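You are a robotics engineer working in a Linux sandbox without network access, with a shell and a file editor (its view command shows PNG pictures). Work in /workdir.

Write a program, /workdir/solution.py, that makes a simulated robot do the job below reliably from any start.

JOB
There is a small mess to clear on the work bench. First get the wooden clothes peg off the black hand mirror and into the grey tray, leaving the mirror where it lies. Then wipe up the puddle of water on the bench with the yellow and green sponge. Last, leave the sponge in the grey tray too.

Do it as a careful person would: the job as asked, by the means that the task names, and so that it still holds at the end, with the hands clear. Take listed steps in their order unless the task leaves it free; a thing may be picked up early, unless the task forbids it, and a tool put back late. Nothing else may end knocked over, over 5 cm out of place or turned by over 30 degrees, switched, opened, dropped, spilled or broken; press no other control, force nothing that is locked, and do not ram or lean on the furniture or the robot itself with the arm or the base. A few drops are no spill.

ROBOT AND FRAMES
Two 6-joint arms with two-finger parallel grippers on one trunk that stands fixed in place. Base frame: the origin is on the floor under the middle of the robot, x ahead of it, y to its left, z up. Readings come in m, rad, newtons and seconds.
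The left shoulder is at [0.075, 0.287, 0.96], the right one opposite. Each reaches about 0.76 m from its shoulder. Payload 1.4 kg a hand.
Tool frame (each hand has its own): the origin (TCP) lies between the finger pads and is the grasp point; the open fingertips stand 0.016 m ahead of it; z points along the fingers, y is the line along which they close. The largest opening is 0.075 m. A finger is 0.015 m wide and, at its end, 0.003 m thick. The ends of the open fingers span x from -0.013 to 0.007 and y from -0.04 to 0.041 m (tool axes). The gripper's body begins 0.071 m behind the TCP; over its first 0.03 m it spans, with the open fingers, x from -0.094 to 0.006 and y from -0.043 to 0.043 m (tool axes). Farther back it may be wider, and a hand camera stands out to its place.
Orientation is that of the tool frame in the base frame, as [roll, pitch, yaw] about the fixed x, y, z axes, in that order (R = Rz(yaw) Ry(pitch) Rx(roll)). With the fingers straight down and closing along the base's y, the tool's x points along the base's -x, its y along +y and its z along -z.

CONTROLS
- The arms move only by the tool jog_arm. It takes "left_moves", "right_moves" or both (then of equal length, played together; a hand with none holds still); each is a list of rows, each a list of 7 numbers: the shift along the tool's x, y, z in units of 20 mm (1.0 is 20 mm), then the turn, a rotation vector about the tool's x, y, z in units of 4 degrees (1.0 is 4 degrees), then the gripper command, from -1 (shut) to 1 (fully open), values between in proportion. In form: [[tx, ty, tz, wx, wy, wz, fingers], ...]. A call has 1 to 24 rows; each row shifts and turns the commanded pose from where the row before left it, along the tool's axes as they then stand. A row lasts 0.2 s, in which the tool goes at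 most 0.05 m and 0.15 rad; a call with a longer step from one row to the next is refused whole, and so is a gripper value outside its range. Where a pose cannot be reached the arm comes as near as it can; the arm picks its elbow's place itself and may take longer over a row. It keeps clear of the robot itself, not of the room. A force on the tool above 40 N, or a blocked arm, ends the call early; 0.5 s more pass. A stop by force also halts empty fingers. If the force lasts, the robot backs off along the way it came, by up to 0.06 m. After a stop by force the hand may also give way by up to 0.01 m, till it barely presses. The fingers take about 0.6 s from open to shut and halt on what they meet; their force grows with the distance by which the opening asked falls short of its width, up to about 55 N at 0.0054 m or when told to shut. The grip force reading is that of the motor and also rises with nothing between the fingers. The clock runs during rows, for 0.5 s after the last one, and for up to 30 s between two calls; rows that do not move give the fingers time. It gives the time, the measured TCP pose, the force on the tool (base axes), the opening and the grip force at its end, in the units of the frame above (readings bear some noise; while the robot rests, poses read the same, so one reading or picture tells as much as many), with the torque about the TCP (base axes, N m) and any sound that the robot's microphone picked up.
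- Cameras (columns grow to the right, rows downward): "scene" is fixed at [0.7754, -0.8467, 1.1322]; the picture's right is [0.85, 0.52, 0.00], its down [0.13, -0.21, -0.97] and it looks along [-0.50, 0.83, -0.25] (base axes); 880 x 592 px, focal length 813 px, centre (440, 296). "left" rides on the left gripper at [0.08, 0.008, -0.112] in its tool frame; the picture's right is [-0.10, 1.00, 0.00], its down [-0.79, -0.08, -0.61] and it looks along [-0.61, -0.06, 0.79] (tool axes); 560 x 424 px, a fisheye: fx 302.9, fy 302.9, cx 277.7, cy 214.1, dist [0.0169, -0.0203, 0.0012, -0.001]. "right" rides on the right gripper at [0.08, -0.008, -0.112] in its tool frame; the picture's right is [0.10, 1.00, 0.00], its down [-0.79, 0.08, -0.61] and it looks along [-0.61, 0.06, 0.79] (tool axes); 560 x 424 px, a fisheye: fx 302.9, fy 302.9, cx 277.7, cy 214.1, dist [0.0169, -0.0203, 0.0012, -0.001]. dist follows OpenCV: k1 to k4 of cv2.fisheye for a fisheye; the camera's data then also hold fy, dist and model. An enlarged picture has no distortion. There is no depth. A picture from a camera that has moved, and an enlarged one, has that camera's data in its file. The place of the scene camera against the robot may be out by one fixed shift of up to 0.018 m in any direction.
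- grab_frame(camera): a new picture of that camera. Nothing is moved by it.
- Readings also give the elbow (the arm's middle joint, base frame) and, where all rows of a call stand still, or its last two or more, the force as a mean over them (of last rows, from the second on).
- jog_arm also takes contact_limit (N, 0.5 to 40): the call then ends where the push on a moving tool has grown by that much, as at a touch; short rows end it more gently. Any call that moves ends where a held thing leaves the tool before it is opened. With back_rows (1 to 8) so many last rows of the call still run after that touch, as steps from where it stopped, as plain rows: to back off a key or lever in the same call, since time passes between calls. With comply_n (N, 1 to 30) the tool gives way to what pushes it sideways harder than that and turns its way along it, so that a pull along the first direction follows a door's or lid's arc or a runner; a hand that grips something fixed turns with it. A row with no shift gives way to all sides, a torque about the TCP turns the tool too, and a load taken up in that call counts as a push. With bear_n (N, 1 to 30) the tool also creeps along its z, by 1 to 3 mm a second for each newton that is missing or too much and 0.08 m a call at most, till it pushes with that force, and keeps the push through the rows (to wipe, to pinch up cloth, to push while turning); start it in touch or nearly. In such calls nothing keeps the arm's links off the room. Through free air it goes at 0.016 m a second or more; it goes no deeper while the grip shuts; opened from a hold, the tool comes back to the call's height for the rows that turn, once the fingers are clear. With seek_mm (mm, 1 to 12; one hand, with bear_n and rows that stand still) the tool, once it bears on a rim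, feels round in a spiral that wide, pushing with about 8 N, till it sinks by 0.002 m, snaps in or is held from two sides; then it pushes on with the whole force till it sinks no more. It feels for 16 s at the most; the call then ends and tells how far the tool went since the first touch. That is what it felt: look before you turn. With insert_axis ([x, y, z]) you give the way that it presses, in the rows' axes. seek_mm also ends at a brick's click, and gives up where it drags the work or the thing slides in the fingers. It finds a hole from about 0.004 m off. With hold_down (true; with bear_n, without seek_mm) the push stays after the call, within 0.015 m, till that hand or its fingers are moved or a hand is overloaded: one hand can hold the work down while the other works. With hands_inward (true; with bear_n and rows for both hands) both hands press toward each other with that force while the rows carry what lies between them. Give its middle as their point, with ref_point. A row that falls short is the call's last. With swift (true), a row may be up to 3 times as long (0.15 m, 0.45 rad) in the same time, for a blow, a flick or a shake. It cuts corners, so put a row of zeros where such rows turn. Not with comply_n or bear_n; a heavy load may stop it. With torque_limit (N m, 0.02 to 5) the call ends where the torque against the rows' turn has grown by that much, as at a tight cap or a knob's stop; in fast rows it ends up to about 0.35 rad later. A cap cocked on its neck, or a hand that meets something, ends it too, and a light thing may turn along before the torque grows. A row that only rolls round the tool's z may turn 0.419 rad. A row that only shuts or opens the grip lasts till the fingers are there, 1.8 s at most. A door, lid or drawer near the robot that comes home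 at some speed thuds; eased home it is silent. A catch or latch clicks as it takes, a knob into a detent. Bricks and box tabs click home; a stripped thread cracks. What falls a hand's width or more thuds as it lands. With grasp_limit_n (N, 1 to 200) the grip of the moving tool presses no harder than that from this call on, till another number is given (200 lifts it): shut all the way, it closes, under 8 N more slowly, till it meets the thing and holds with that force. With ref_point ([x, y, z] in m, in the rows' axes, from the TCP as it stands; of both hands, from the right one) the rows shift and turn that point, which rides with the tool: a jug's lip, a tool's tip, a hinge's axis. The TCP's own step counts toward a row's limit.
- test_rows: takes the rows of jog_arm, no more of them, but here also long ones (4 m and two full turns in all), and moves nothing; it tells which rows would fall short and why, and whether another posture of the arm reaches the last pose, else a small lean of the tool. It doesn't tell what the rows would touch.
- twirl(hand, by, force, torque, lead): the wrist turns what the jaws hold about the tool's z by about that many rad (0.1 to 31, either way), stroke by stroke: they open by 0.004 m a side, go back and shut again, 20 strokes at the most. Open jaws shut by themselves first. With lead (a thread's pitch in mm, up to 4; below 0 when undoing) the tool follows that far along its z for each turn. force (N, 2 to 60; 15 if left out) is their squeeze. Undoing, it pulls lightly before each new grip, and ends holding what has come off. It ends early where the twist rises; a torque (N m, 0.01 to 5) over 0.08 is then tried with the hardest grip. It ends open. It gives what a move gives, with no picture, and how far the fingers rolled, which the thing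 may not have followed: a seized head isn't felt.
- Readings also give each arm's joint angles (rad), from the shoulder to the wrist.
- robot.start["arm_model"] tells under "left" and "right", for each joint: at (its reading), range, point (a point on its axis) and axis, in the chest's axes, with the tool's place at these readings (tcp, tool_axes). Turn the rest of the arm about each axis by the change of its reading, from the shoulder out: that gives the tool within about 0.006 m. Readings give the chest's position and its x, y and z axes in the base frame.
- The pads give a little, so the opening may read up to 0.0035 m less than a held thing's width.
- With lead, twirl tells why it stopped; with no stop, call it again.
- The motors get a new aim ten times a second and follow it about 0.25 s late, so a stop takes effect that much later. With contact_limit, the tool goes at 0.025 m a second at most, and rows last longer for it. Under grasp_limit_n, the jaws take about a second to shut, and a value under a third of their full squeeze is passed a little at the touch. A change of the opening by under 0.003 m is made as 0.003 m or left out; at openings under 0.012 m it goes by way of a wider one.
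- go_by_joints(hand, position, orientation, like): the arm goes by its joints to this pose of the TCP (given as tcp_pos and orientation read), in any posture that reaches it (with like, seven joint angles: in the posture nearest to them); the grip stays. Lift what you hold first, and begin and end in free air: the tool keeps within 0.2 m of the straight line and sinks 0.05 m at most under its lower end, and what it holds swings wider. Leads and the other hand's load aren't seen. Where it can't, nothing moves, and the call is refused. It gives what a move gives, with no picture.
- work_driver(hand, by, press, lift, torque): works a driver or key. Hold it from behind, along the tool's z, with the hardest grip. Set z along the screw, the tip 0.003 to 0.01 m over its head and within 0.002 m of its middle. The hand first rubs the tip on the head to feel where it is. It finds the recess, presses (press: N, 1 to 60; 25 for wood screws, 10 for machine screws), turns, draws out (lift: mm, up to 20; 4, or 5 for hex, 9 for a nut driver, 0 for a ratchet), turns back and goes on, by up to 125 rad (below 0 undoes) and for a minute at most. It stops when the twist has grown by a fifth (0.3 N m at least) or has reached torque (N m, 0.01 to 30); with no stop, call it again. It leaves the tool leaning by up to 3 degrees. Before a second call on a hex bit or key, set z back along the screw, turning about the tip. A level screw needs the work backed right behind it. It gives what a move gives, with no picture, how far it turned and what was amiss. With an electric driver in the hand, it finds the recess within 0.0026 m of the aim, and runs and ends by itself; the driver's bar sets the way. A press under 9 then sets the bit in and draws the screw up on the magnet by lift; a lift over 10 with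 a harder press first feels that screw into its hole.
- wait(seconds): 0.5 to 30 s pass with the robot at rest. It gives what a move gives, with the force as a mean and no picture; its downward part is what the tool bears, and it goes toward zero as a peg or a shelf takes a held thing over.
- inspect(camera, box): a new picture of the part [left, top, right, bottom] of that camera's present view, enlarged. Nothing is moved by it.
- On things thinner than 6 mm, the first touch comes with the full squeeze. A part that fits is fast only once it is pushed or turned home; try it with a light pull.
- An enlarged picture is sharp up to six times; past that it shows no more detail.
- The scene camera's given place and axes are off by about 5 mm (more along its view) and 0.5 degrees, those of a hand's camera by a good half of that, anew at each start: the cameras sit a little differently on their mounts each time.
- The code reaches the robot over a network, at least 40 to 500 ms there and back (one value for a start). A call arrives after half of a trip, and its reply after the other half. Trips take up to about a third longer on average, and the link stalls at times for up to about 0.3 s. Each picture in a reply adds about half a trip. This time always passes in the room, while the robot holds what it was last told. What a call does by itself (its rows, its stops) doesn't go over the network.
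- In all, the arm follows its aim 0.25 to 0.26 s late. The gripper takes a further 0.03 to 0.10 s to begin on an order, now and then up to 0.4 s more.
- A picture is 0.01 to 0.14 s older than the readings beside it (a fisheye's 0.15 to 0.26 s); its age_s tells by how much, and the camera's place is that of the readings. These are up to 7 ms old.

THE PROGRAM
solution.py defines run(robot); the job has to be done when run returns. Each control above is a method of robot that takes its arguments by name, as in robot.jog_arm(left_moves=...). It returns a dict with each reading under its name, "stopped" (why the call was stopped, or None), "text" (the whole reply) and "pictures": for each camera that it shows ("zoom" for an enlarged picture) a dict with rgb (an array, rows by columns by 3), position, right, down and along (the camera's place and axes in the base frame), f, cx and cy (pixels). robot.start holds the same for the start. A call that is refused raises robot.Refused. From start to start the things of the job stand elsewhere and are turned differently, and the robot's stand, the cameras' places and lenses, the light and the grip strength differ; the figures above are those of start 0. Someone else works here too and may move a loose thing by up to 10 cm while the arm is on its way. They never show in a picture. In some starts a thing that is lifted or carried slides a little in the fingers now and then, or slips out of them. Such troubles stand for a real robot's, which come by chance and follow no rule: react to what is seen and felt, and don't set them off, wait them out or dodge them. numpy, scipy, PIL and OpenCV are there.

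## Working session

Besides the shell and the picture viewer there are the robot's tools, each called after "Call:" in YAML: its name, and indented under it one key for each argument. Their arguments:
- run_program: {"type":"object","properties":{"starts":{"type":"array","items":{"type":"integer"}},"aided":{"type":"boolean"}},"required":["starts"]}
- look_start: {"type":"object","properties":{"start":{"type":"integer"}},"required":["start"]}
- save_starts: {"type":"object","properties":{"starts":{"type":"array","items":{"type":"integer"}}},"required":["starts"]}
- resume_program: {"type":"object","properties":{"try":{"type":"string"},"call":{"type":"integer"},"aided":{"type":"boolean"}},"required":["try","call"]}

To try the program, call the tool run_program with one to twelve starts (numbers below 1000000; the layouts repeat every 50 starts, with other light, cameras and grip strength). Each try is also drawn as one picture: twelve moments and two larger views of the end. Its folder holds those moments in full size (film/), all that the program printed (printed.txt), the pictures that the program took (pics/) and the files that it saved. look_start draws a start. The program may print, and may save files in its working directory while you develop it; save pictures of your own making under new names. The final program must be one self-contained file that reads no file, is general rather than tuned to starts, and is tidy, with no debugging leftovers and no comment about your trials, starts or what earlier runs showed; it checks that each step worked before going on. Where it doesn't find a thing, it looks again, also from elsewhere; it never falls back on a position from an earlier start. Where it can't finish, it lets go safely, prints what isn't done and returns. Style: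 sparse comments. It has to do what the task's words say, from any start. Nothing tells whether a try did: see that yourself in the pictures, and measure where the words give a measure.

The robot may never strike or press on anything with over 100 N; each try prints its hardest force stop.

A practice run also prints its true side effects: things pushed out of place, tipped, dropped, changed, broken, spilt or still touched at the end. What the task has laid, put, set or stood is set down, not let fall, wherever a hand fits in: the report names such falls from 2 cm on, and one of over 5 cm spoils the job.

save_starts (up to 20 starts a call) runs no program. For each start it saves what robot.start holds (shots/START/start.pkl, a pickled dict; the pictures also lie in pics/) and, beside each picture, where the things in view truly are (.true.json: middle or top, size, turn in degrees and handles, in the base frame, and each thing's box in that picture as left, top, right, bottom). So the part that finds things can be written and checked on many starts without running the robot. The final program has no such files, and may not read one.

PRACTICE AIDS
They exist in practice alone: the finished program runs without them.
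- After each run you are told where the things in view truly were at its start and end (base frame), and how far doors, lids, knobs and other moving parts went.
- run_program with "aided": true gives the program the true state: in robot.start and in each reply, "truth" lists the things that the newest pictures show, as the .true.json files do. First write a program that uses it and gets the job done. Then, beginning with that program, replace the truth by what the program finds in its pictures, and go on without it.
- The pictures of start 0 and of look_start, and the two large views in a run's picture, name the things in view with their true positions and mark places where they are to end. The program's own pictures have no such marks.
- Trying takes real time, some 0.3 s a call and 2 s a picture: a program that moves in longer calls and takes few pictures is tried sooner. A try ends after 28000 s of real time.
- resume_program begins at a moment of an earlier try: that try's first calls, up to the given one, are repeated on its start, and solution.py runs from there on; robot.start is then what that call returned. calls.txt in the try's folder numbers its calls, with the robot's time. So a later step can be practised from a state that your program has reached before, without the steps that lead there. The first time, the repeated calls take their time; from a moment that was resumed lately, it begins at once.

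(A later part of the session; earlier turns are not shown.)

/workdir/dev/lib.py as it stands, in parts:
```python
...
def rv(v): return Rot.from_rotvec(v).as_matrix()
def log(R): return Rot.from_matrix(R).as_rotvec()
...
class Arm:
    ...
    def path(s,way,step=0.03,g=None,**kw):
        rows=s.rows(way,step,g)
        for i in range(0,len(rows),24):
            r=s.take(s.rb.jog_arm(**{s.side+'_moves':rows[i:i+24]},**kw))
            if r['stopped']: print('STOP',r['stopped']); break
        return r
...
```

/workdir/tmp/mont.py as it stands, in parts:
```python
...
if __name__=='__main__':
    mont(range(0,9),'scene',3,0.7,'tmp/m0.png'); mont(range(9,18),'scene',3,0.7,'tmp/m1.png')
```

Call:
run_program:
  starts: [2,3,5,20]
  aided: true

```text
start 2: the program ran to its end; ended at 87 s after 70 calls; force stops 0; side effects: sponge was laid on the spill, not wiped over it; picture: runs/004_start2/film.png
truly, at the start (base frame, m): clothes peg middle [0.496, -0.1, 0.817], turned -90.0 degrees; tray middle [0.495, 0.301, 0.808], turned 6.0 degrees; sponge middle [0.633, -0.022, 0.816]; hand mirror middle [0.5, -0.1, 0.806], turned -90.0 degrees; labelled spray head middle [0.432, 0.333, 0.91], turned -77.0 degrees; labelled spray trigger middle [0.428, 0.352, 0.978], turned to -0.0 degrees (shut 0.0, open 22.0); labelled spray bottle middle [0.433, 0.328, 0.886], turned -77.0 degrees; beige jaw middle [0.504, -0.096, 0.817], turned to -0.0 degrees (shut 0.0, open 16.0); top left drawer middle [0.59, 0.235, 0.667], slid to 0.0 (shut 0.0, open 0.4)
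truly, at the end (base frame, m): clothes peg middle [0.496, -0.1, 0.817], turned -90.0 degrees; tray middle [0.495, 0.301, 0.808], turned 6.0 degrees; sponge middle [0.633, -0.022, 0.816]; hand mirror middle [0.5, -0.1, 0.806], turned -90.0 degrees; labelled spray head middle [0.432, 0.333, 0.91], turned -77.0 degrees; labelled spray trigger middle [0.428, 0.352, 0.978], turned to -0.0 degrees (shut 0.0, open 22.0); labelled spray bottle middle [0.433, 0.328, 0.886], turned -77.0 degrees; beige jaw middle [0.504, -0.096, 0.817], turned to -0.0 degrees (shut 0.0, open 16.0); top left drawer middle [0.59, 0.235, 0.667], slid to 0.0 (shut 0.0, open 0.4)
truly, parts that move: labelled spray trigger turns from 0 (shut) to 22 (open) degrees: -0 at the start, -0 to -0 on the way, -0 at the end; beige jaw turns from 0 (shut) to 16 (open) degrees: -0 at the start, -0 to -0 on the way, -0 at the end; top left drawer slides from 0 (shut) to 400 (open) mm: 0 at the start, 0 to 0 on the way, 0 at the end; left cupboard door turns from 0 (shut) to 95 (open) degrees: 0 at the start, 0 to 0 on the way, 0 at the end
 p [ 0.4207 -0.0526  0.953 ] lag [-0.7  2.6 -3. ] rot [0.1 0.4 0.6] F [-9.3 -6.1 -2.6] gap 0.075 0.0
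right 9.3 p [ 0.4194 -0.0472  0.9521] lag [ 0.6 -2.8 -2.1] rot [-0.6  0.2 -0.7] F [1.2 1.2 0.9] gap 0.075 0.1
right 12.7 p [ 0.3993 -0.0505  0.9039] lag [ 0.7  0.5 -3.9] rot [-0.1  0.4  0.3] F [-9.5 -5.3 -1.7] gap 0.075 0.1
right 15.9 p [ 0.4775 -0.0485  0.914 ] lag [ 2.5 -1.5  6. ] rot [ 0.  -1.   0.1] F [-1.1 -1.  -0.5] gap 0.075 0.2
right 19.3 p [ 0.4505 -0.0529  0.8953] lag [-0.5  2.9  4.7] rot [ 0.6 -0.6  0.7] F [2.1 1.6 0.3] gap 0.075 0.1
right 22.9 p [ 0.4185 -0.0503  0.922 ] lag [ 1.5  0.3 -2. ] rot [ 0.4  0.6 -0.4] F [-6.3 -3.4 -2.1] gap 0.075 0.0
skip right [ 0.42 -0.05  0.92] 0 10 -15
skip right [ 0.5  -0.13  0.92] 80 0 0
right 28.2 p [ 0.4997 -0.1265  0.8757] lag [ 0.3 -3.5 -5.7] rot [-0.7  0.5  0.2] F [1.7 1.7 1.3] gap 0.075 0.1
right 31.2 p [ 0.4971 -0.1093  0.8421] lag [ 2.9 -0.7  7.9] rot [ 0.8 -0.8 -0.1] F [ 0.3  1.3 -1.1] gap 0.075 0.0
right 34.8 p [0.5004 0.0004 0.9266] lag [-0.4 -0.4 -6.6] rot [-0.8  0.6 -0.3] F [ -9.5 -10.1  -1.8] gap 0.075 0.0
right 38.3 p [0.4979 0.0082 0.9213] lag [ 2.1 41.8  8.7] rot [  54.8   19.8 -122.5] F [ 2.7  3.7 -1. ] gap 0.075 0.1
skip left [0.33 0.04 1.04] 0 0 0
skip left [0.4  0.04 1.  ] 0 0 0
left 44.4 p [0.4175 0.0403 0.9527] lag [ 2.5 -0.3 -2.7] rot [ 0.1 -0.3  0.1] F [-9.3  6.6 -4.2] gap 0.075 0.0
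left 48.0 p [0.421  0.0427 0.9522] lag [-1.  -2.7 -2.2] rot [-0.2  0.3 -0.5] F [ 1.6 -1.7 -0.3] gap 0.075 0.1
left 52.2 p [0.4184 0.0385 0.9503] lag [ 1.6  1.5 -0.3] rot [ 0.2 -0.2  0.6] F [-8.2  5.8 -3.6] gap 0.075 0.3
left 55.5 p [0.4006 0.0394 0.9055] lag [-0.6  0.6 -5.5] rot [-0.1  0.8 -0.3] F [ 4.  -3.1  2.2] gap 0.075 0.1
left 58.9 p [0.4785 0.0377 0.9143] lag [1.5 2.3 5.7] rot [ 0.1 -0.8 -0.3] F [ 2.  -1.4 -0.6] gap 0.075 0.0
left 62.3 p [0.4513 0.0408 0.8959] lag [-1.3 -0.8  4.1] rot [-0.5 -0.5 -0.7] F [ 5.5 -4.   1.1] gap 0.075 0.1
left 65.9 p [0.4188 0.0398 0.9223] lag [ 1.2  0.2 -2.3] rot [-0.4  0.5  0.4] F [-7.9  4.4 -2.7] gap 0.075 0.1
skip left [0.42 0.04 0.92] 0 10 15
left 71.3 p [0.4786 0.0982 0.9144] lag [1.4 1.8 5.6] rot [-0.3 -0.9 -0.1] F [ 1.3 -1.7 -1.1] gap 0.075 0.2
left 74.3 p [0.501  0.0522 0.8941] lag [-1.  -2.2  5.9] rot [-0.5 -0.7 -0.4] F [ 6.5 -3.5  1. ] gap 0.075 0.1
left 78.1 p [0.461  0.0015 0.8906] lag [-1.  -1.5 -0.6] rot [-0.4 -0.  -0. ] F [ 2.5 -0.2  1.4] gap 0.075 0.1
left 82.0 p [0.3996 0.0985 0.8723] lag [ 0.4  1.5 -2.3] rot [0.4 0.1 0.6] F [ 2.2 -2.   1.2] gap 0.075 0.0

start 3: the program ran to its end; ended at 73 s after 70 calls; force stops 0; side effects: sponge was laid on the spill, not wiped over it; picture: runs/004_start3/film.png
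truly, at the start (base frame, m): clothes peg middle [0.496, -0.1, 0.817], turned -90.0 degrees; tray middle [0.48, 0.303, 0.808], turned 1.0 degrees; sponge middle [0.636, 0.08, 0.816]; hand mirror middle [0.5, -0.1, 0.806], turned -90.0 degrees; labelled spray head middle [0.42, 0.341, 0.91], turned -82.0 degrees; labelled spray bottle middle [0.421, 0.335, 0.886], turned -82.0 degrees; beige jaw middle [0.504, -0.096, 0.817], turned to -0.0 degrees (shut 0.0, open 16.0); top left drawer middle [0.59, 0.235, 0.667], slid to 0.0 (shut 0.0, open 0.4)
truly, at the end (base frame, m): clothes peg middle [0.496, -0.1, 0.817], turned -90.0 degrees; tray middle [0.48, 0.303, 0.808], turned 1.0 degrees; sponge middle [0.636, 0.08, 0.816]; hand mirror middle [0.5, -0.1, 0.806], turned -90.0 degrees; labelled spray head middle [0.42, 0.341, 0.91], turned -82.0 degrees; labelled spray bottle middle [0.421, 0.335, 0.886], turned -82.0 degrees; beige jaw middle [0.504, -0.096, 0.817], turned to -0.0 degrees (shut 0.0, open 16.0); top left drawer middle [0.59, 0.235, 0.667], slid to 0.0 (shut 0.0, open 0.4)
truly, parts that move: beige jaw turns from 0 (shut) to 16 (open) degrees: -0 at the start, -0 to -0 on the way, -0 at the end; top left drawer slides from 0 (shut) to 400 (open) mm: 0 at the start, 0 to 0 on the way, 0 at the end; labelled spray trigger turns from 0 (shut) to 22 (open) degrees: -0 at the start, -0 to -0 on the way, -0 at the end; left cupboard door turns from 0 (shut) to 95 (open) degrees: 0 at the start, 0 to 0 on the way, 0 at the end
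8  0.9516] lag [-1.1  2.8 -1.6] rot [0.2 0.3 0.6] F [-8.  -7.2 -3.5] gap 0.0749 0.1
right 8.1 p [ 0.4193 -0.0481  0.9504] lag [ 0.7 -1.9 -0.4] rot [-0.3 -0.1 -0.6] F [-1.2 -0.8 -1. ] gap 0.0749 0.2
right 10.9 p [ 0.3996 -0.05    0.9039] lag [ 0.4  0.  -3.9] rot [-0.   0.4 -0. ] F [-9.6 -5.2 -2.4] gap 0.0749 0.1
right 13.6 p [ 0.4783 -0.0476  0.9145] lag [ 1.7 -2.4  5.5] rot [ 0.1 -0.9  0.1] F [8.9 7.2 1.3] gap 0.0749 0.1
right 16.4 p [ 0.4523 -0.0521  0.8961] lag [-2.3  2.1  3.9] rot [ 0.3 -0.4  0.8] F [2.9 3.1 2. ] gap 0.0749 0.0
right 19.4 p [ 0.4195 -0.0489  0.9222] lag [ 0.5 -1.1 -2.2] rot [ 0.1  0.8 -0.2] F [-6.2 -2.6 -1.7] gap 0.0749 0.2
skip right [ 0.42 -0.05  0.92] 0 10 -15
skip right [ 0.5  -0.13  0.92] 80 0 0
right 24.1 p [ 0.4986 -0.128   0.8736] lag [ 1.4 -2.  -3.6] rot [-0.5  0.1  0.1] F [-10.3  -3.9  -1.8] gap 0.0749 0.1
right 26.5 p [ 0.4982 -0.1096  0.8443] lag [ 1.8 -0.4  5.7] rot [ 1.  -0.9  0.3] F [5.9 2.5 1.5] gap 0.0749 0.1
right 29.5 p [0.5008 0.0002 0.9261] lag [-0.8 -0.2 -6.1] rot [-0.3  0.3 -0.2] F [-9.9 -9.6 -2.6] gap 0.0749 0.1
right 32.5 p [0.499  0.0086 0.9249] lag [ 1.  41.4  5.1] rot [  55.1   20.2 -122.1] F [1.  0.9 0.7] gap 0.0749 0.0
skip left [0.33 0.04 1.04] 0 0 0
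skip left [0.4  0.04 1.  ] 0 0 0
left 37.6 p [0.4188 0.0404 0.952 ] lag [ 1.2 -0.4 -2. ] rot [ 0.2 -0.1  0. ] F [-8.6  6.3 -3.6] gap 0.0749 0.0
left 40.5 p [0.4201 0.0422 0.9521] lag [-0.1 -2.2 -2.1] rot [-0.   0.1 -0.3] F [-3.5  3.5 -1.2] gap 0.0749 0.2
left 44.2 p [0.4169 0.0381 0.9504] lag [ 3.1  1.9 -0.4] rot [ 0.  -0.4  0.6] F [-6.9  5.9 -3.5] gap 0.0749 0.1
left 47.0 p [0.4    0.04   0.9056] lag [ 0.   0.  -5.6] rot [-0.   0.4 -0.1] F [-2.8  1.   0.4] gap 0.0749 0.2
left 50.0 p [0.4778 0.0368 0.9156] lag [2.2 3.2 4.4] rot [-0.2 -0.9 -0.1] F [ 4.8 -4.4  1.3] gap 0.0749 0.1
left 52.7 p [0.4522 0.0414 0.8952] lag [-2.2 -1.4  4.8] rot [-0.4 -0.6 -0.4] F [ 6.7 -4.6  0.6] gap 0.0749 0.1
left 55.7 p [0.4195 0.04   0.9219] lag [ 0.5  0.  -1.9] rot [-0.2  0.7  0.6] F [-6.2  2.8 -2.2] gap 0.0749 0.0
skip left [0.42 0.04 0.92] 0 10 15
left 60.3 p [0.4783 0.099  0.9136] lag [1.7 1.  6.4] rot [-0.4 -1.   0.2] F [-0.9 -0.1 -1. ] gap 0.0749 0.1
left 62.7 p [0.5011 0.0541 0.896 ] lag [-1.1 -4.1  4. ] rot [-0.6 -0.6 -0.3] F [ 8.2 -4.3  0.3] gap 0.0749 0.1
left 65.9 p [0.4635 0.0024 0.8934] lag [-3.5 -2.4 -3.4] rot [-0.4  0.5 -0.2] F [ 6.4 -2.9  2.3] gap 0.0749 0.1
left 69.3 p [0.399  0.0976 0.8723] lag [ 1.   2.4 -2.3] rot [0.4 0.  0.6] F [-1.9  1.5  0.6] gap 0.0749 0.0

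start 5: the program ran to its end; ended at 65 s after 64 calls; force stops 0; side effects: sponge was laid on the spill, not wiped over it; picture: runs/004_start5/film.png
truly, at the start (base frame, m): clothes peg middle [0.496, -0.15, 0.817], turned -90.0 degrees; tray middle [0.487, 0.266, 0.808], turned -2.0 degrees; sponge middle [0.63, -0.067, 0.816]; hand mirror middle [0.5, -0.15, 0.806], turned -90.0 degrees; labelled spray head middle [0.429, 0.307, 0.91], turned -85.0 degrees; labelled spray trigger middle [0.427, 0.326, 0.978], turned to -0.0 degrees (shut 0.0, open 22.0); labelled spray bottle middle [0.43, 0.301, 0.886], turned -85.0 degrees; beige jaw middle [0.504, -0.146, 0.817], turned to -0.0 degrees (shut 0.0, open 16.0)
truly, at the end (base frame, m): clothes peg middle [0.496, -0.15, 0.817], turned -90.0 degrees; tray middle [0.487, 0.266, 0.808], turned -2.0 degrees; sponge middle [0.63, -0.067, 0.816]; hand mirror middle [0.5, -0.15, 0.806], turned -90.0 degrees; labelled spray head middle [0.429, 0.307, 0.91], turned -85.0 degrees; labelled spray trigger middle [0.427, 0.326, 0.978], turned to -0.0 degrees (shut 0.0, open 22.0); labelled spray bottle middle [0.43, 0.301, 0.886], turned -85.0 degrees; beige jaw middle [0.504, -0.146, 0.817], turned to -0.0 degrees (shut 0.0, open 16.0)
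truly, parts that move: labelled spray trigger turns from 0 (shut) to 22 (open) degrees: -0 at the start, -0 to -0 on the way, -0 at the end; beige jaw turns from 0 (shut) to 16 (open) degrees: -0 at the start, -0 to -0 on the way, -0 at the end; top left drawer slides from 0 (shut) to 400 (open) mm: 0 at the start, 0 to 0 on the way, 0 at the end; left cupboard door turns from 0 (shut) to 95 (open) degrees: 0 at the start, 0 to 0 on the way, 0 at the end
0 0 0
right 1.4 p [ 0.4186 -0.0985  0.9533] lag [ 1.4 -1.5 -3.3] rot [-0.5  0.2 -0.3] F [-9.2 -3.5 -2.5] gap 0.075 0.2
right 4.2 p [ 0.4206 -0.1027  0.9521] lag [-0.6  2.7 -2.1] rot [-0.1  0.3  0.6] F [4.1 2.5 1.7] gap 0.075 0.1
right 7.6 p [ 0.4191 -0.0985  0.9515] lag [ 0.9 -1.5 -1.5] rot [-0.3  0.1 -0.7] F [2.5 1.5 1.1] gap 0.075 0.0
right 10.1 p [ 0.4002 -0.1006  0.905 ] lag [-0.2  0.6 -5. ] rot [0.  0.5 0.3] F [-5.1 -2.8 -0.6] gap 0.075 0.1
right 12.6 p [ 0.4807 -0.0975  0.9169] lag [-0.7 -2.5  3.1] rot [-0.1 -0.8  0.2] F [8.7 4.8 0.4] gap 0.075 0.0
right 15.1 p [ 0.4513 -0.1001  0.8975] lag [-1.3  0.1  2.5] rot [ 0.5 -0.7  0.7] F [ 6.1  3.1 -0.4] gap 0.075 0.1
right 17.8 p [ 0.4196 -0.1001  0.9228] lag [ 0.4  0.1 -2.8] rot [ 0.3  0.7 -0.4] F [-4.3 -0.9 -1.3] gap 0.075 0.1
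right 20.5 p [ 0.4193 -0.1004  0.923 ] lag [ 0.7  0.4 -3. ] rot [-0.4  0.1 -0.3] F [-6.9 -4.2 -2.3] gap 0.075 0.0
right 24.9 p [ 0.5005 -0.1801  0.9242] lag [-0.5  0.1 -4.2] rot [0.2 0.9 0.2] F [-4.3 -1.1 -0.3] gap 0.075 0.0
right 27.3 p [ 0.5011 -0.1802  0.8624] lag [-1.1  0.2  7.6] rot [ 0.7 -0.6  0.3] F [ 9.7  4.1 -0.9] gap 0.075 0.1
right 29.4 p [ 0.5009 -0.1592  0.8449] lag [-0.9 -0.8  5.1] rot [ 0.7 -0.6  0. ] F [4.4 1.4 0.5] gap 0.075 0.0
right 32.2 p [ 0.499  -0.0524  0.9128] lag [1.  2.4 7.2] rot [ 0.6 -1.1 -0.4] F [-6.3 -4.9 -3.9] gap 0.075 0.1
right 38.7 p [ 0.5004 -0.0015  0.9235] lag [-0.4  1.5  6.5] rot [ 0.3 -0.6 -0.1] F [6.6 3.  0.8] gap 0.075 0.1
skip left [ 0.33 -0.01  1.04] 0 0 0
skip left [ 0.4  -0.01  1.  ] 0 0 0
skip left [ 0.42 -0.01  0.95] 0 10 0
skip left [ 0.42 -0.01  0.95] -30 10 0
skip left [ 0.42 -0.01  0.95] 20 10 0
skip left [ 0.4  -0.01  0.9 ] 0 0 0
left 43.7 p [ 0.4789 -0.0095  0.9237] lag [ 1.1 -0.5 -3.7] rot [ 0.3 -0.2  0.2] F [-7.9  7.1 -1.7] gap 0.075 0.0
left 46.4 p [ 0.4498 -0.0076  0.895 ] lag [ 0.2 -2.4  5. ] rot [-0.5 -0.5 -0.4] F [ 7.9 -6.   0.1] gap 0.075 0.1
left 49.0 p [ 0.4205 -0.0107  0.923 ] lag [-0.5  0.7 -3. ] rot [0.1 0.5 0.3] F [-3.   1.6 -0.1] gap 0.075 0.1
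skip left [ 0.42 -0.01  0.92] 0 10 15
left 53.4 p [0.4806 0.0486 0.915 ] lag [-0.6  1.4  5. ] rot [-0.3 -0.9 -0. ] F [ 5.6 -4.3  1.4] gap 0.075 0.1
left 55.7 p [0.4994 0.0013 0.8965] lag [ 0.6 -1.3  3.5] rot [-0.5 -0.6 -0.3] F [ 9.  -6.4  0.5] gap 0.075 0.1
left 58.8 p [ 0.4608 -0.0466  0.8883] lag [-0.8 -3.4  1.7] rot [-0.6  0.   0. ] F [-6.8  5.9 -2.2] gap 0.075 0.1
left 61.9 p [0.398  0.05   0.8727] lag [ 2.   0.  -2.7] rot [ 0.2 -0.1  0.6] F [-1.5  0.4  0.2] gap 0.075 0.1

start 20: the program ran to its end; ended at 81 s after 64 calls; force stops 0; side effects: sponge was laid on the spill, not wiped over it; picture: runs/004_start20/film.png
truly, at the start (base frame, m): clothes peg middle [0.496, -0.15, 0.817], turned -90.0 degrees; tray middle [0.494, 0.306, 0.808], turned 14.0 degrees; sponge middle [0.635, -0.007, 0.816]; hand mirror middle [0.5, -0.15, 0.806], turned -90.0 degrees; labelled spray head middle [0.427, 0.329, 0.91], turned -69.0 degrees; labelled spray trigger middle [0.42, 0.347, 0.978], turned to -0.0 degrees (shut 0.0, open 22.0); labelled spray bottle middle [0.429, 0.324, 0.886], turned -69.0 degrees; beige jaw middle [0.504, -0.146, 0.817], turned to -0.0 degrees (shut 0.0, open 16.0); top left drawer middle [0.59, 0.185, 0.667], slid to 0.0 (shut 0.0, open 0.4)
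truly, at the end (base frame, m): clothes peg middle [0.496, -0.15, 0.817], turned -90.0 degrees; tray middle [0.494, 0.306, 0.808], turned 14.0 degrees; sponge middle [0.635, -0.007, 0.816]; hand mirror middle [0.5, -0.15, 0.806], turned -90.0 degrees; labelled spray head middle [0.427, 0.329, 0.91], turned -69.0 degrees; labelled spray bottle middle [0.429, 0.324, 0.886], turned -69.0 degrees; beige jaw middle [0.504, -0.146, 0.817], turned to -0.0 degrees (shut 0.0, open 16.0); top left drawer middle [0.59, 0.185, 0.667], slid to 0.0 (shut 0.0, open 0.4)
truly, parts that move: labelled spray trigger turns from 0 (shut) to 22 (open) degrees: -0 at the start, -0 to -0 on the way, -0 at the end; beige jaw turns from 0 (shut) to 16 (open) degrees: -0 at the start, -0 to -0 on the way, -0 at the end; top left drawer slides from 0 (shut) to 400 (open) mm: 0 at the start, 0 to 0 on the way, 0 at the end; left cupboard door turns from 0 (shut) to 95 (open) degrees: 0 at the start, 0 to 0 on the way, 0 at the end
.1  1. ] 0 0 0
right 1.6 p [ 0.4197 -0.098   0.9537] lag [ 0.3 -2.  -3.7] rot [-0.5  0.5 -0.3] F [4.2 3.1 2.2] gap 0.075 0.1
right 5.2 p [ 0.4204 -0.1022  0.9528] lag [-0.4  2.2 -2.8] rot [0.1 0.4 0.3] F [-3.9 -2.8 -1. ] gap 0.075 0.1
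right 9.3 p [ 0.4197 -0.0971  0.9519] lag [ 0.3 -2.9 -1.9] rot [-0.4  0.2 -0.4] F [-0.7  0.6  0.3] gap 0.075 0.1
right 12.6 p [ 0.4012 -0.1     0.9058] lag [-1.2  0.  -5.8] rot [-0.1  0.9  0.3] F [-5.5 -2.5  0.3] gap 0.075 0.1
right 15.9 p [ 0.4788 -0.0977  0.9142] lag [ 1.2 -2.3  5.8] rot [ 0.1 -1.1  0.1] F [-1.1  0.8 -0.6] gap 0.075 0.1
right 19.1 p [ 0.4509 -0.1013  0.8969] lag [-0.9  1.3  3.1] rot [ 0.7 -0.5  0.5] F [8.2 3.7 0.2] gap 0.075 0.0
right 22.6 p [ 0.418  -0.1004  0.9224] lag [ 2.   0.4 -2.4] rot [ 0.3  0.7 -0.4] F [-4.7 -1.3 -1.5] gap 0.075 0.1
right 26.0 p [ 0.4193 -0.1006  0.9229] lag [ 0.7  0.6 -2.9] rot [-0.4  0.   0. ] F [-8.5 -6.2 -2.5] gap 0.075 0.1
right 31.1 p [ 0.5074 -0.1756  0.9228] lag [-7.4 -4.4 -2.8] rot [-0.6  2.4 -0.1] F [4.4 2.7 1.1] gap 0.075 0.1
right 33.9 p [ 0.4995 -0.1808  0.8645] lag [0.5 0.8 5.5] rot [ 0.6 -0.8  0.3] F [3.6 1.5 0.9] gap 0.075 0.1
right 36.9 p [ 0.4988 -0.1598  0.8452] lag [ 1.2 -0.2  4.8] rot [ 0.8 -0.6 -0.1] F [10.6  3.2  0. ] gap 0.075 0.0
right 40.5 p [ 0.4969 -0.0511  0.9104] lag [3.1 1.1 9.6] rot [ 0.6 -1.  -0.3] F [ 5.   4.1 -1. ] gap 0.075 0.0
right 47.7 p [ 0.5001 -0.0017  0.9244] lag [-0.1  1.7  5.6] rot [ 0.5 -0.8 -0.1] F [5.2 2.4 0. ] gap 0.075 0.0
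skip left [ 0.33 -0.01  1.04] 0 0 0
skip left [ 0.4  -0.01  1.  ] 0 0 0
skip left [ 0.42 -0.01  0.95] 0 10 0
skip left [ 0.42 -0.01  0.95] -30 10 0
skip left [ 0.42 -0.01  0.95] 20 10 0
skip left [ 0.4  -0.01  0.9 ] 0 0 0
left 53.8 p [ 0.4801 -0.0091  0.9235] lag [-0.1 -0.9 -3.5] rot [ 0.2 -0.2  0.1] F [-6.1  5.2 -1.3] gap 0.075 0.1
left 57.1 p [ 0.4522 -0.0082  0.8947] lag [-2.2 -1.8  5.3] rot [-0.6 -0.6 -0.4] F [ 6.1 -5.4 -0.2] gap 0.075 0.1
left 60.5 p [ 0.4197 -0.0113  0.924 ] lag [ 0.3  1.3 -4. ] rot [-0.1  0.6  0.4] F [ 2.2 -2.2 -0.1] gap 0.075 0.2
skip left [ 0.42 -0.01  0.92] 0 10 15
left 65.5 p [0.476 0.048 0.913] lag [4. 2. 7.] rot [-0.6 -1.3  0.3] F [ 7.8 -6.3  0.7] gap 0.075 0.0
left 68.4 p [0.5019 0.002  0.8954] lag [-1.9 -2.   4.6] rot [-0.7 -0.5 -0.3] F [ 8.1 -5.7  1.1] gap 0.075 0.1
left 72.1 p [ 0.4617 -0.0479  0.8911] lag [-1.7 -2.1 -1.1] rot [-0.5  0.1 -0.1] F [ 6.2 -3.2  2. ] gap 0.075 0.1
left 75.9 p [0.3995 0.0479 0.8746] lag [ 0.5  2.1 -4.6] rot [0.6 0.1 0.7] F [ 1.1 -0.7  0.6] gap 0.075 0.1
```

```bash
cd /workdir; cat > dev/vis.py <<'E'
import numpy as np, cv2
from lib import rv, log
def cam_of(pic):
    R=np.stack([pic['right'],pic['down'],pic['along']],1); u,_,vt=np.linalg.svd(R)
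    return np.array(pic['position'],float),u@vt
def project(pic,P,c=None,R=None):
    if c is None: c,R=cam_of(pic)
    X=(P-c)@R
    if pic.get('model')=='fisheye':
        r=np.hypot(X[...,0],X[...,1])+1e-12; t=np.arctan2(r,X[...,2]); k=pic['dist']; t2=t*t
        s=np.where(t<1.35,t*(1+t2*(k[0]+t2*(k[1]+t2*(k[2]+t2*k[3])))),9)/r
    else: s=1/np.maximum(X[...,2],1e-6)
    return np.stack([pic['cx']+pic['f']*X[...,0]*s,pic['cy']+pic.get('fy',pic['f'])*X[...,1]*s],-1)
def ortho(pic,z,x0,x1,y0,y1,res=0.001,c=None,R=None):
    """rows: x descending, cols: y descending"""
    xs=np.arange(x1,x0,-res); ys=np.arange(y1,y0,-res)
    P=np.stack([*np.meshgrid(xs,ys,indexing='ij'),np.full((len(xs),len(ys)),z)],-1)
    uv=(project(pic,P,c,R)-0.5).astype(np.float32)
    return cv2.remap(pic['rgb'],uv[...,0],uv[...,1],cv2.INTER_CUBIC)
def rrect(cx,cy,yaw,L,W,r,z,n=6,m=8):
    pts=[];nr=[]
    for k,(sx,sy) in enumerate([(1,1),(-1,1),(-1,-1),(1,-1)]):
        for a in np.linspace(0,np.pi/2,n)+k*np.pi/2:
            pts.append([sx*(L/2-r)+r*np.cos(a),sy*(W/2-r)+r*np.sin(a)]); nr.append([np.cos(a),np.sin(a)])
        a=(k+1)*np.pi/2; sx2,sy2=[(1,1),(-1,1),(-1,-1),(1,-1)][(k+1)%4]
        p0=np.array(pts[-1]); p1=np.array([sx2*(L/2-r)+r*np.cos(a),sy2*(W/2-r)+r*np.sin(a)])
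        for t in np.linspace(0,1,m+2)[1:-1]: pts.append(p0+(p1-p0)*t); nr.append([np.cos(a),np.sin(a)])
    Q=np.array([[np.cos(yaw),np.sin(yaw)],[-np.sin(yaw),np.cos(yaw)]])
    p=np.array(pts)@Q+[cx,cy]; nr=np.array(nr)@Q
    return np.c_[p,np.full(len(p),z)],np.c_[nr,np.zeros(len(p))]
def sponge_pose(t):
    c=np.array(t['corners'])[:,:2]; e=[c[1]-c[0],c[2]-c[1]]; e=max(e,key=np.linalg.norm)
    return t['centre'][0],t['centre'][1],np.arctan2(e[1],e[0])
def outlines(T):
    m=T['hand mirror']['centre']; tr=T['tray']; pg=T['clothes peg']['centre']
    return dict(disc=rrect(m[0],m[1]-0.06,0,0.115,0.115,0.0574,0.808,10,0),
      handle=rrect(m[0],m[1]+0.06,np.pi/2,0.115,0.024,0.0119,0.806,3,5),
      sponge=rrect(*sponge_pose(T['sponge']),0.096,0.066,0.006,0.832,2,6),
      tray=rrect(*tr['centre'][:2],np.radians(tr['yaw']),0.255,0.205,0.025,0.816,4,10),
      peg=rrect(m[0],pg[1],np.pi/2,0.072,0.015,0.001,0.822,1,4))
E
cat > tmp/t.py <<'E'
import sys; sys.path.insert(0,'dev')
from lib import *; from vis import *
T,out=pickle.load(open('runs/004_start5/cal.pkl','rb'))
ims=[]
for i in [0,2,4,9,10,12,13,16,19]:
    o=out[i]; im=o['pic']['rgb'][:,:,::-1].copy()
    for P,_ in outlines(T).values():
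        for u in project(o['pic'],P): cv2.circle(im,(int(u[0]),int(u[1])),1,(255,0,255),-1)
    cv2.putText(im,f"{i} {o['side']}",(5,25),0,0.7,(0,255,255),2); ims.append(im)
cv2.imwrite('tmp/m0.png',np.vstack([np.hstack(ims[r:r+3]) for r in range(0,9,3)]))
E
python3 tmp/t.py
```

```text
(no output)
```

View /workdir/tmp/m0.png

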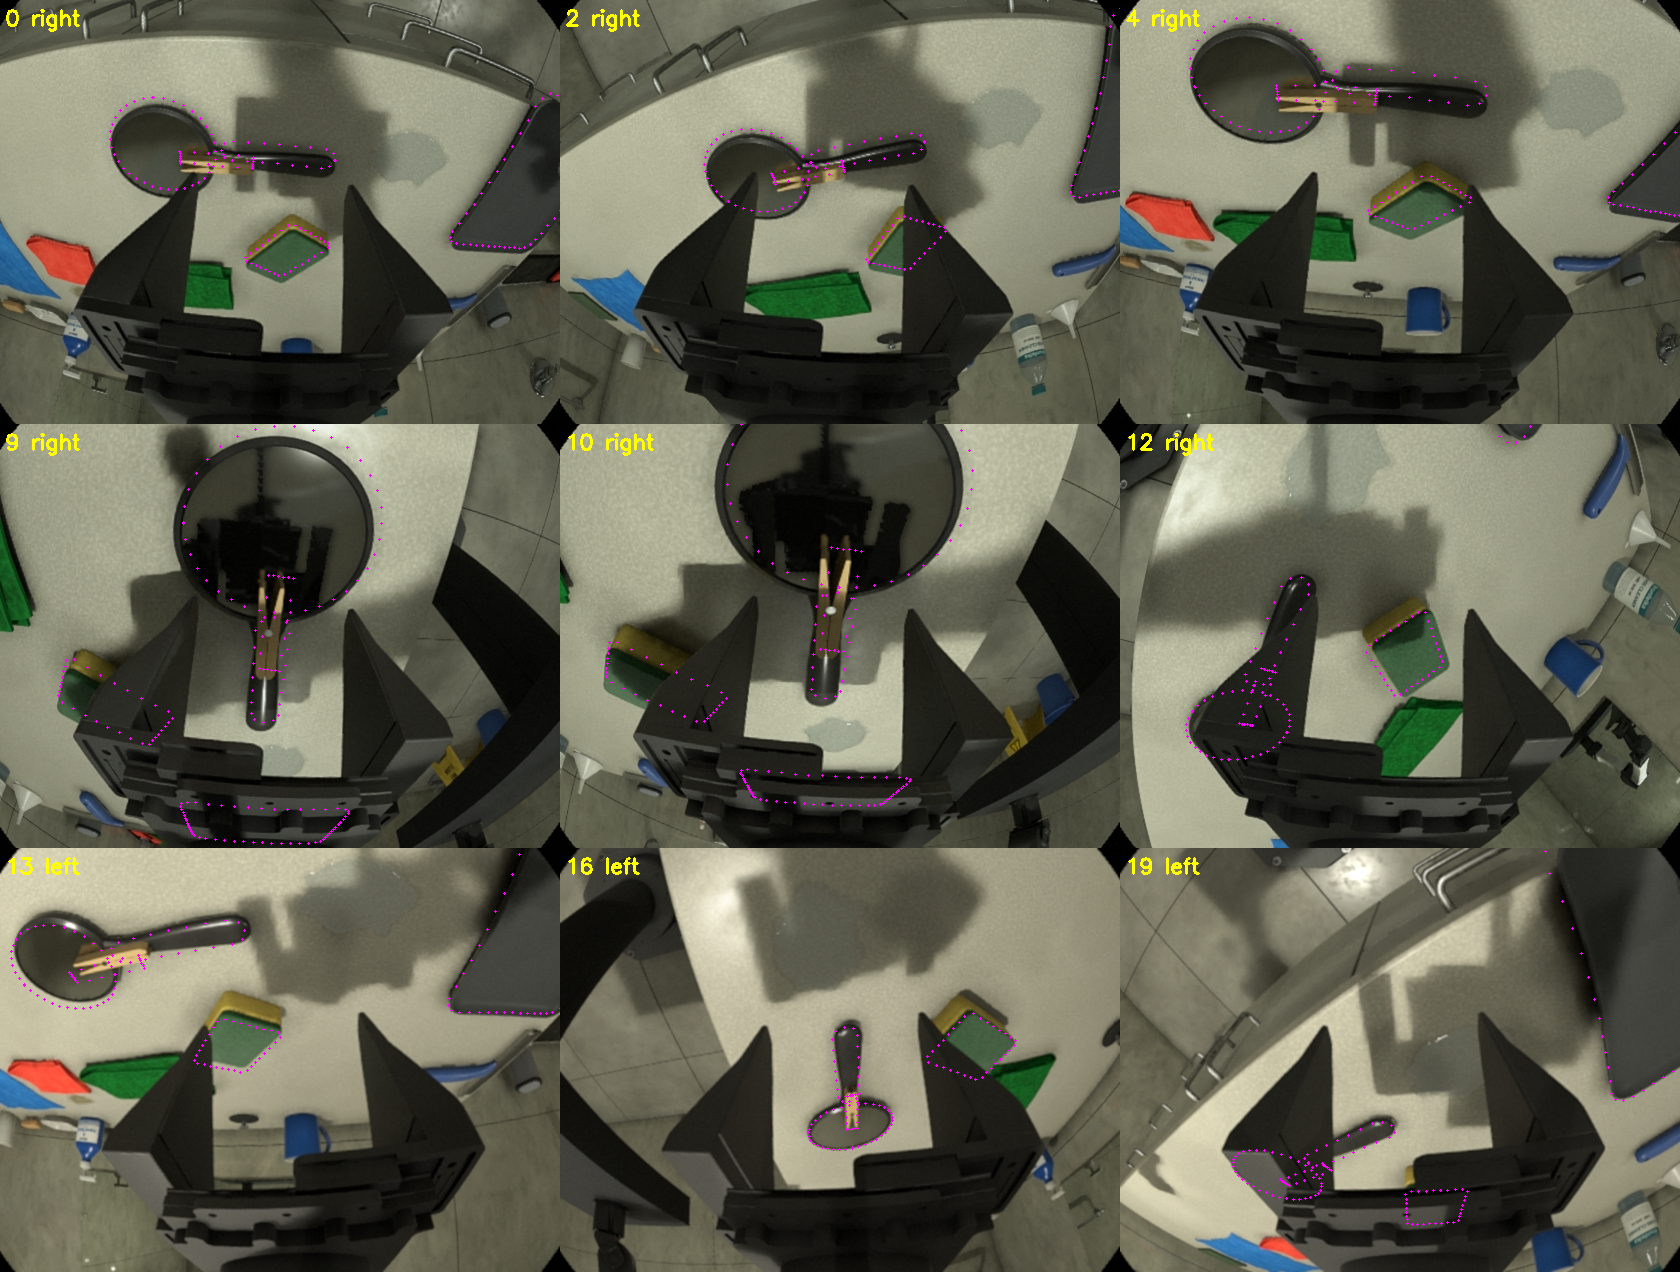

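```bash
cd /workdir; cat > dev/gt.py <<'E'
import sys; sys.path.insert(0,'/workdir/dev')
from lib import *; from vis import *
from scipy.optimize import least_squares
from scipy.ndimage import map_coordinates
def gripmask(side):
    try: return np.load(f'/workdir/tmp/gm_{side}.npy')
    except Exception: pass
    ims=[]
    for s in [2,3,5,20]:
        T,out=pickle.load(open(f'/workdir/runs/004_start{s}/cal.pkl','rb'))
        ims+=[o['pic']['rgb'].max(2) for o in out if o['side']==side]
    m=(np.percentile(ims,85,axis=0)<85).astype(np.uint8); m[330:]=1
    m=cv2.dilate(m,np.ones((15,15),np.uint8)); np.save(f'/workdir/tmp/gm_{side}.npy',m); return m
def fit(pic,side,T,edge_x,draw=False):
    gm=gripmask(side); im=pic['rgb'].astype(np.float32); L=np.log(im+8)
    lum=cv2.GaussianBlur(L.mean(2),(0,0),0.8); grn=cv2.GaussianBlur(L[...,0]-L[...,1],(0,0),0.8)*3
    O=outlines(T); m=T['hand mirror']['centre']
    ys=np.linspace(-0.5,0.1,25); O['edge']=(np.c_[np.full(25,edge_x),ys,np.full(25,0.799)],np.tile([1.,0,0],(25,1)))
    del O['peg']
    P=[];N=[];K=[]
    for k,(p,n) in O.items():
        keep=np.ones(len(p),bool)
        if k=='handle': keep=p[:,1]>m[1]+0.06
        if k=='disc': keep=p[:,1]<m[1]-0.015
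        if k=='tray': keep=p[:,0]>edge_x+0.02
        P.append(p[keep]);N.append(n[keep]);K+=[k]*keep.sum()
    P=np.vstack(P);N=np.vstack(N);K=np.array(K)
    c0,R0=cam_of(pic); x=np.zeros(6)
    pr=lambda x,P: project(pic,P,c0+x[:3]*.01,rv(x[3:]*.01)@R0)
    for rng in [20,12,6,3,2]:
        u=pr(x,P); t=pr(x,P+np.cross(N,[0,0,1])*1e-3)-u; n=np.c_[-t[:,1],t[:,0]]; n/=np.linalg.norm(n,axis=1)[:,None]+1e-9
        n*=np.sign(((pr(x,P+N*1e-3)-u)*n).sum(1))[:,None]
        v=(u[:,0]>8)&(u[:,0]<552)&(u[:,1]>8)&(u[:,1]<416); v[v]=gm[u[v,1].astype(int),u[v,0].astype(int)]==0
        s=np.arange(-rng-1,rng+1.01,.25); S=u[:,None]+n[:,None]*s[None,:,None]-0.5
        g=lambda I: map_coordinates(I,[S[...,1],S[...,0]],order=1,mode='nearest')
        prof=np.where((K=='sponge')[:,None],g(grn),g(lum)); d=prof[:,8:]-prof[:,:-8]; j=d.argmax(1); v&=d.max(1)>0.2
        tgt=u+n*s[4:-4][j][:,None]
        f=lambda x: np.r_[((pr(x,P[v])-tgt[v])*n[v]).sum(1),x[:3]*0.3,x[3:]*0.05]
        r=least_squares(f,x,loss='cauchy',f_scale=max(rng/5,.6)); x=r.x
    res=r.fun[:-6]; sd=np.sqrt(np.diag(np.linalg.inv(r.jac.T@r.jac)))
    if draw:
        im=pic['rgb'][:,:,::-1].copy()
        for a,b in zip(pr(x,P),v): cv2.circle(im,(int(a[0]),int(a[1])),1,(255,0,255) if b else (255,255,0),-1)
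        return im
    return c0+x[:3]*.01,rv(x[3:]*.01)@R0,np.median(abs(res)),(abs(res)<1).sum(),sd
if __name__=='__main__':
    for s in sys.argv[1:]:
        T,out=pickle.load(open(f'runs/004_start{s}/cal.pkl','rb'))
        for i,o in enumerate(out):
            c,R,e,n,sd=fit(o['pic'],o['side'],T,T['hand mirror']['centre'][0]-0.11)
            c0,R0=cam_of(o['pic']); dR=R@R0.T; tcp=c+dR@(o['p']-c0)
            print(s,i,o['side'][0],'q',np.round(o['q'],1),'dTCP',np.round((tcp-o['p'])*1000,0),'dRw',np.round(np.degrees(log(dR)),1),'dRt',np.round(np.degrees(o['R'].T@log(dR)),1),'e%.2f'%e,n,np.round(sd[:3].max()*10,1))
E
cat > tmp/t.py <<'E'
import sys; sys.path.insert(0,'dev')
from gt import *
for s in [2,5,20]:
  T,out=pickle.load(open(f'runs/004_start{s}/cal.pkl','rb'))
  o=out[0]
  for ex in [-.13,-.12,-.11,-.10,-.09]: print(s,ex,fit(o['pic'],o['side'],T,T['hand mirror']['centre'][0]+ex)[2:4])
E
python3 tmp/t.py
```

```text
2 -0.13 (np.float64(0.6118331991459514), np.int64(67))
2 -0.12 (np.float64(0.3371920898404489), np.int64(86))
2 -0.11 (np.float64(0.44184625132202116), np.int64(68))
2 -0.1 (np.float64(0.5274517663319789), np.int64(66))
2 -0.09 (np.float64(0.5278060567924836), np.int64(68))
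5 -0.13 (np.float64(0.48524589250875916), np.int64(71))
5 -0.12 (np.float64(0.38601067256023697), np.int64(88))
5 -0.11 (np.float64(0.4318895333353092), np.int64(67))
5 -0.1 (np.float64(0.4196263321079675), np.int64(67))
5 -0.09 (np.float64(0.31714595324855877), np.int64(68))
20 -0.13 (np.float64(0.4408896333551991), np.int64(56))
20 -0.12 (np.float64(0.3625661040467335), np.int64(78))
20 -0.11 (np.float64(0.45354833350102636), np.int64(57))
20 -0.1 (np.float64(0.2818885697601325), np.int64(57))
20 -0.09 (np.float64(0.2680732821087224), np.int64(60))
```

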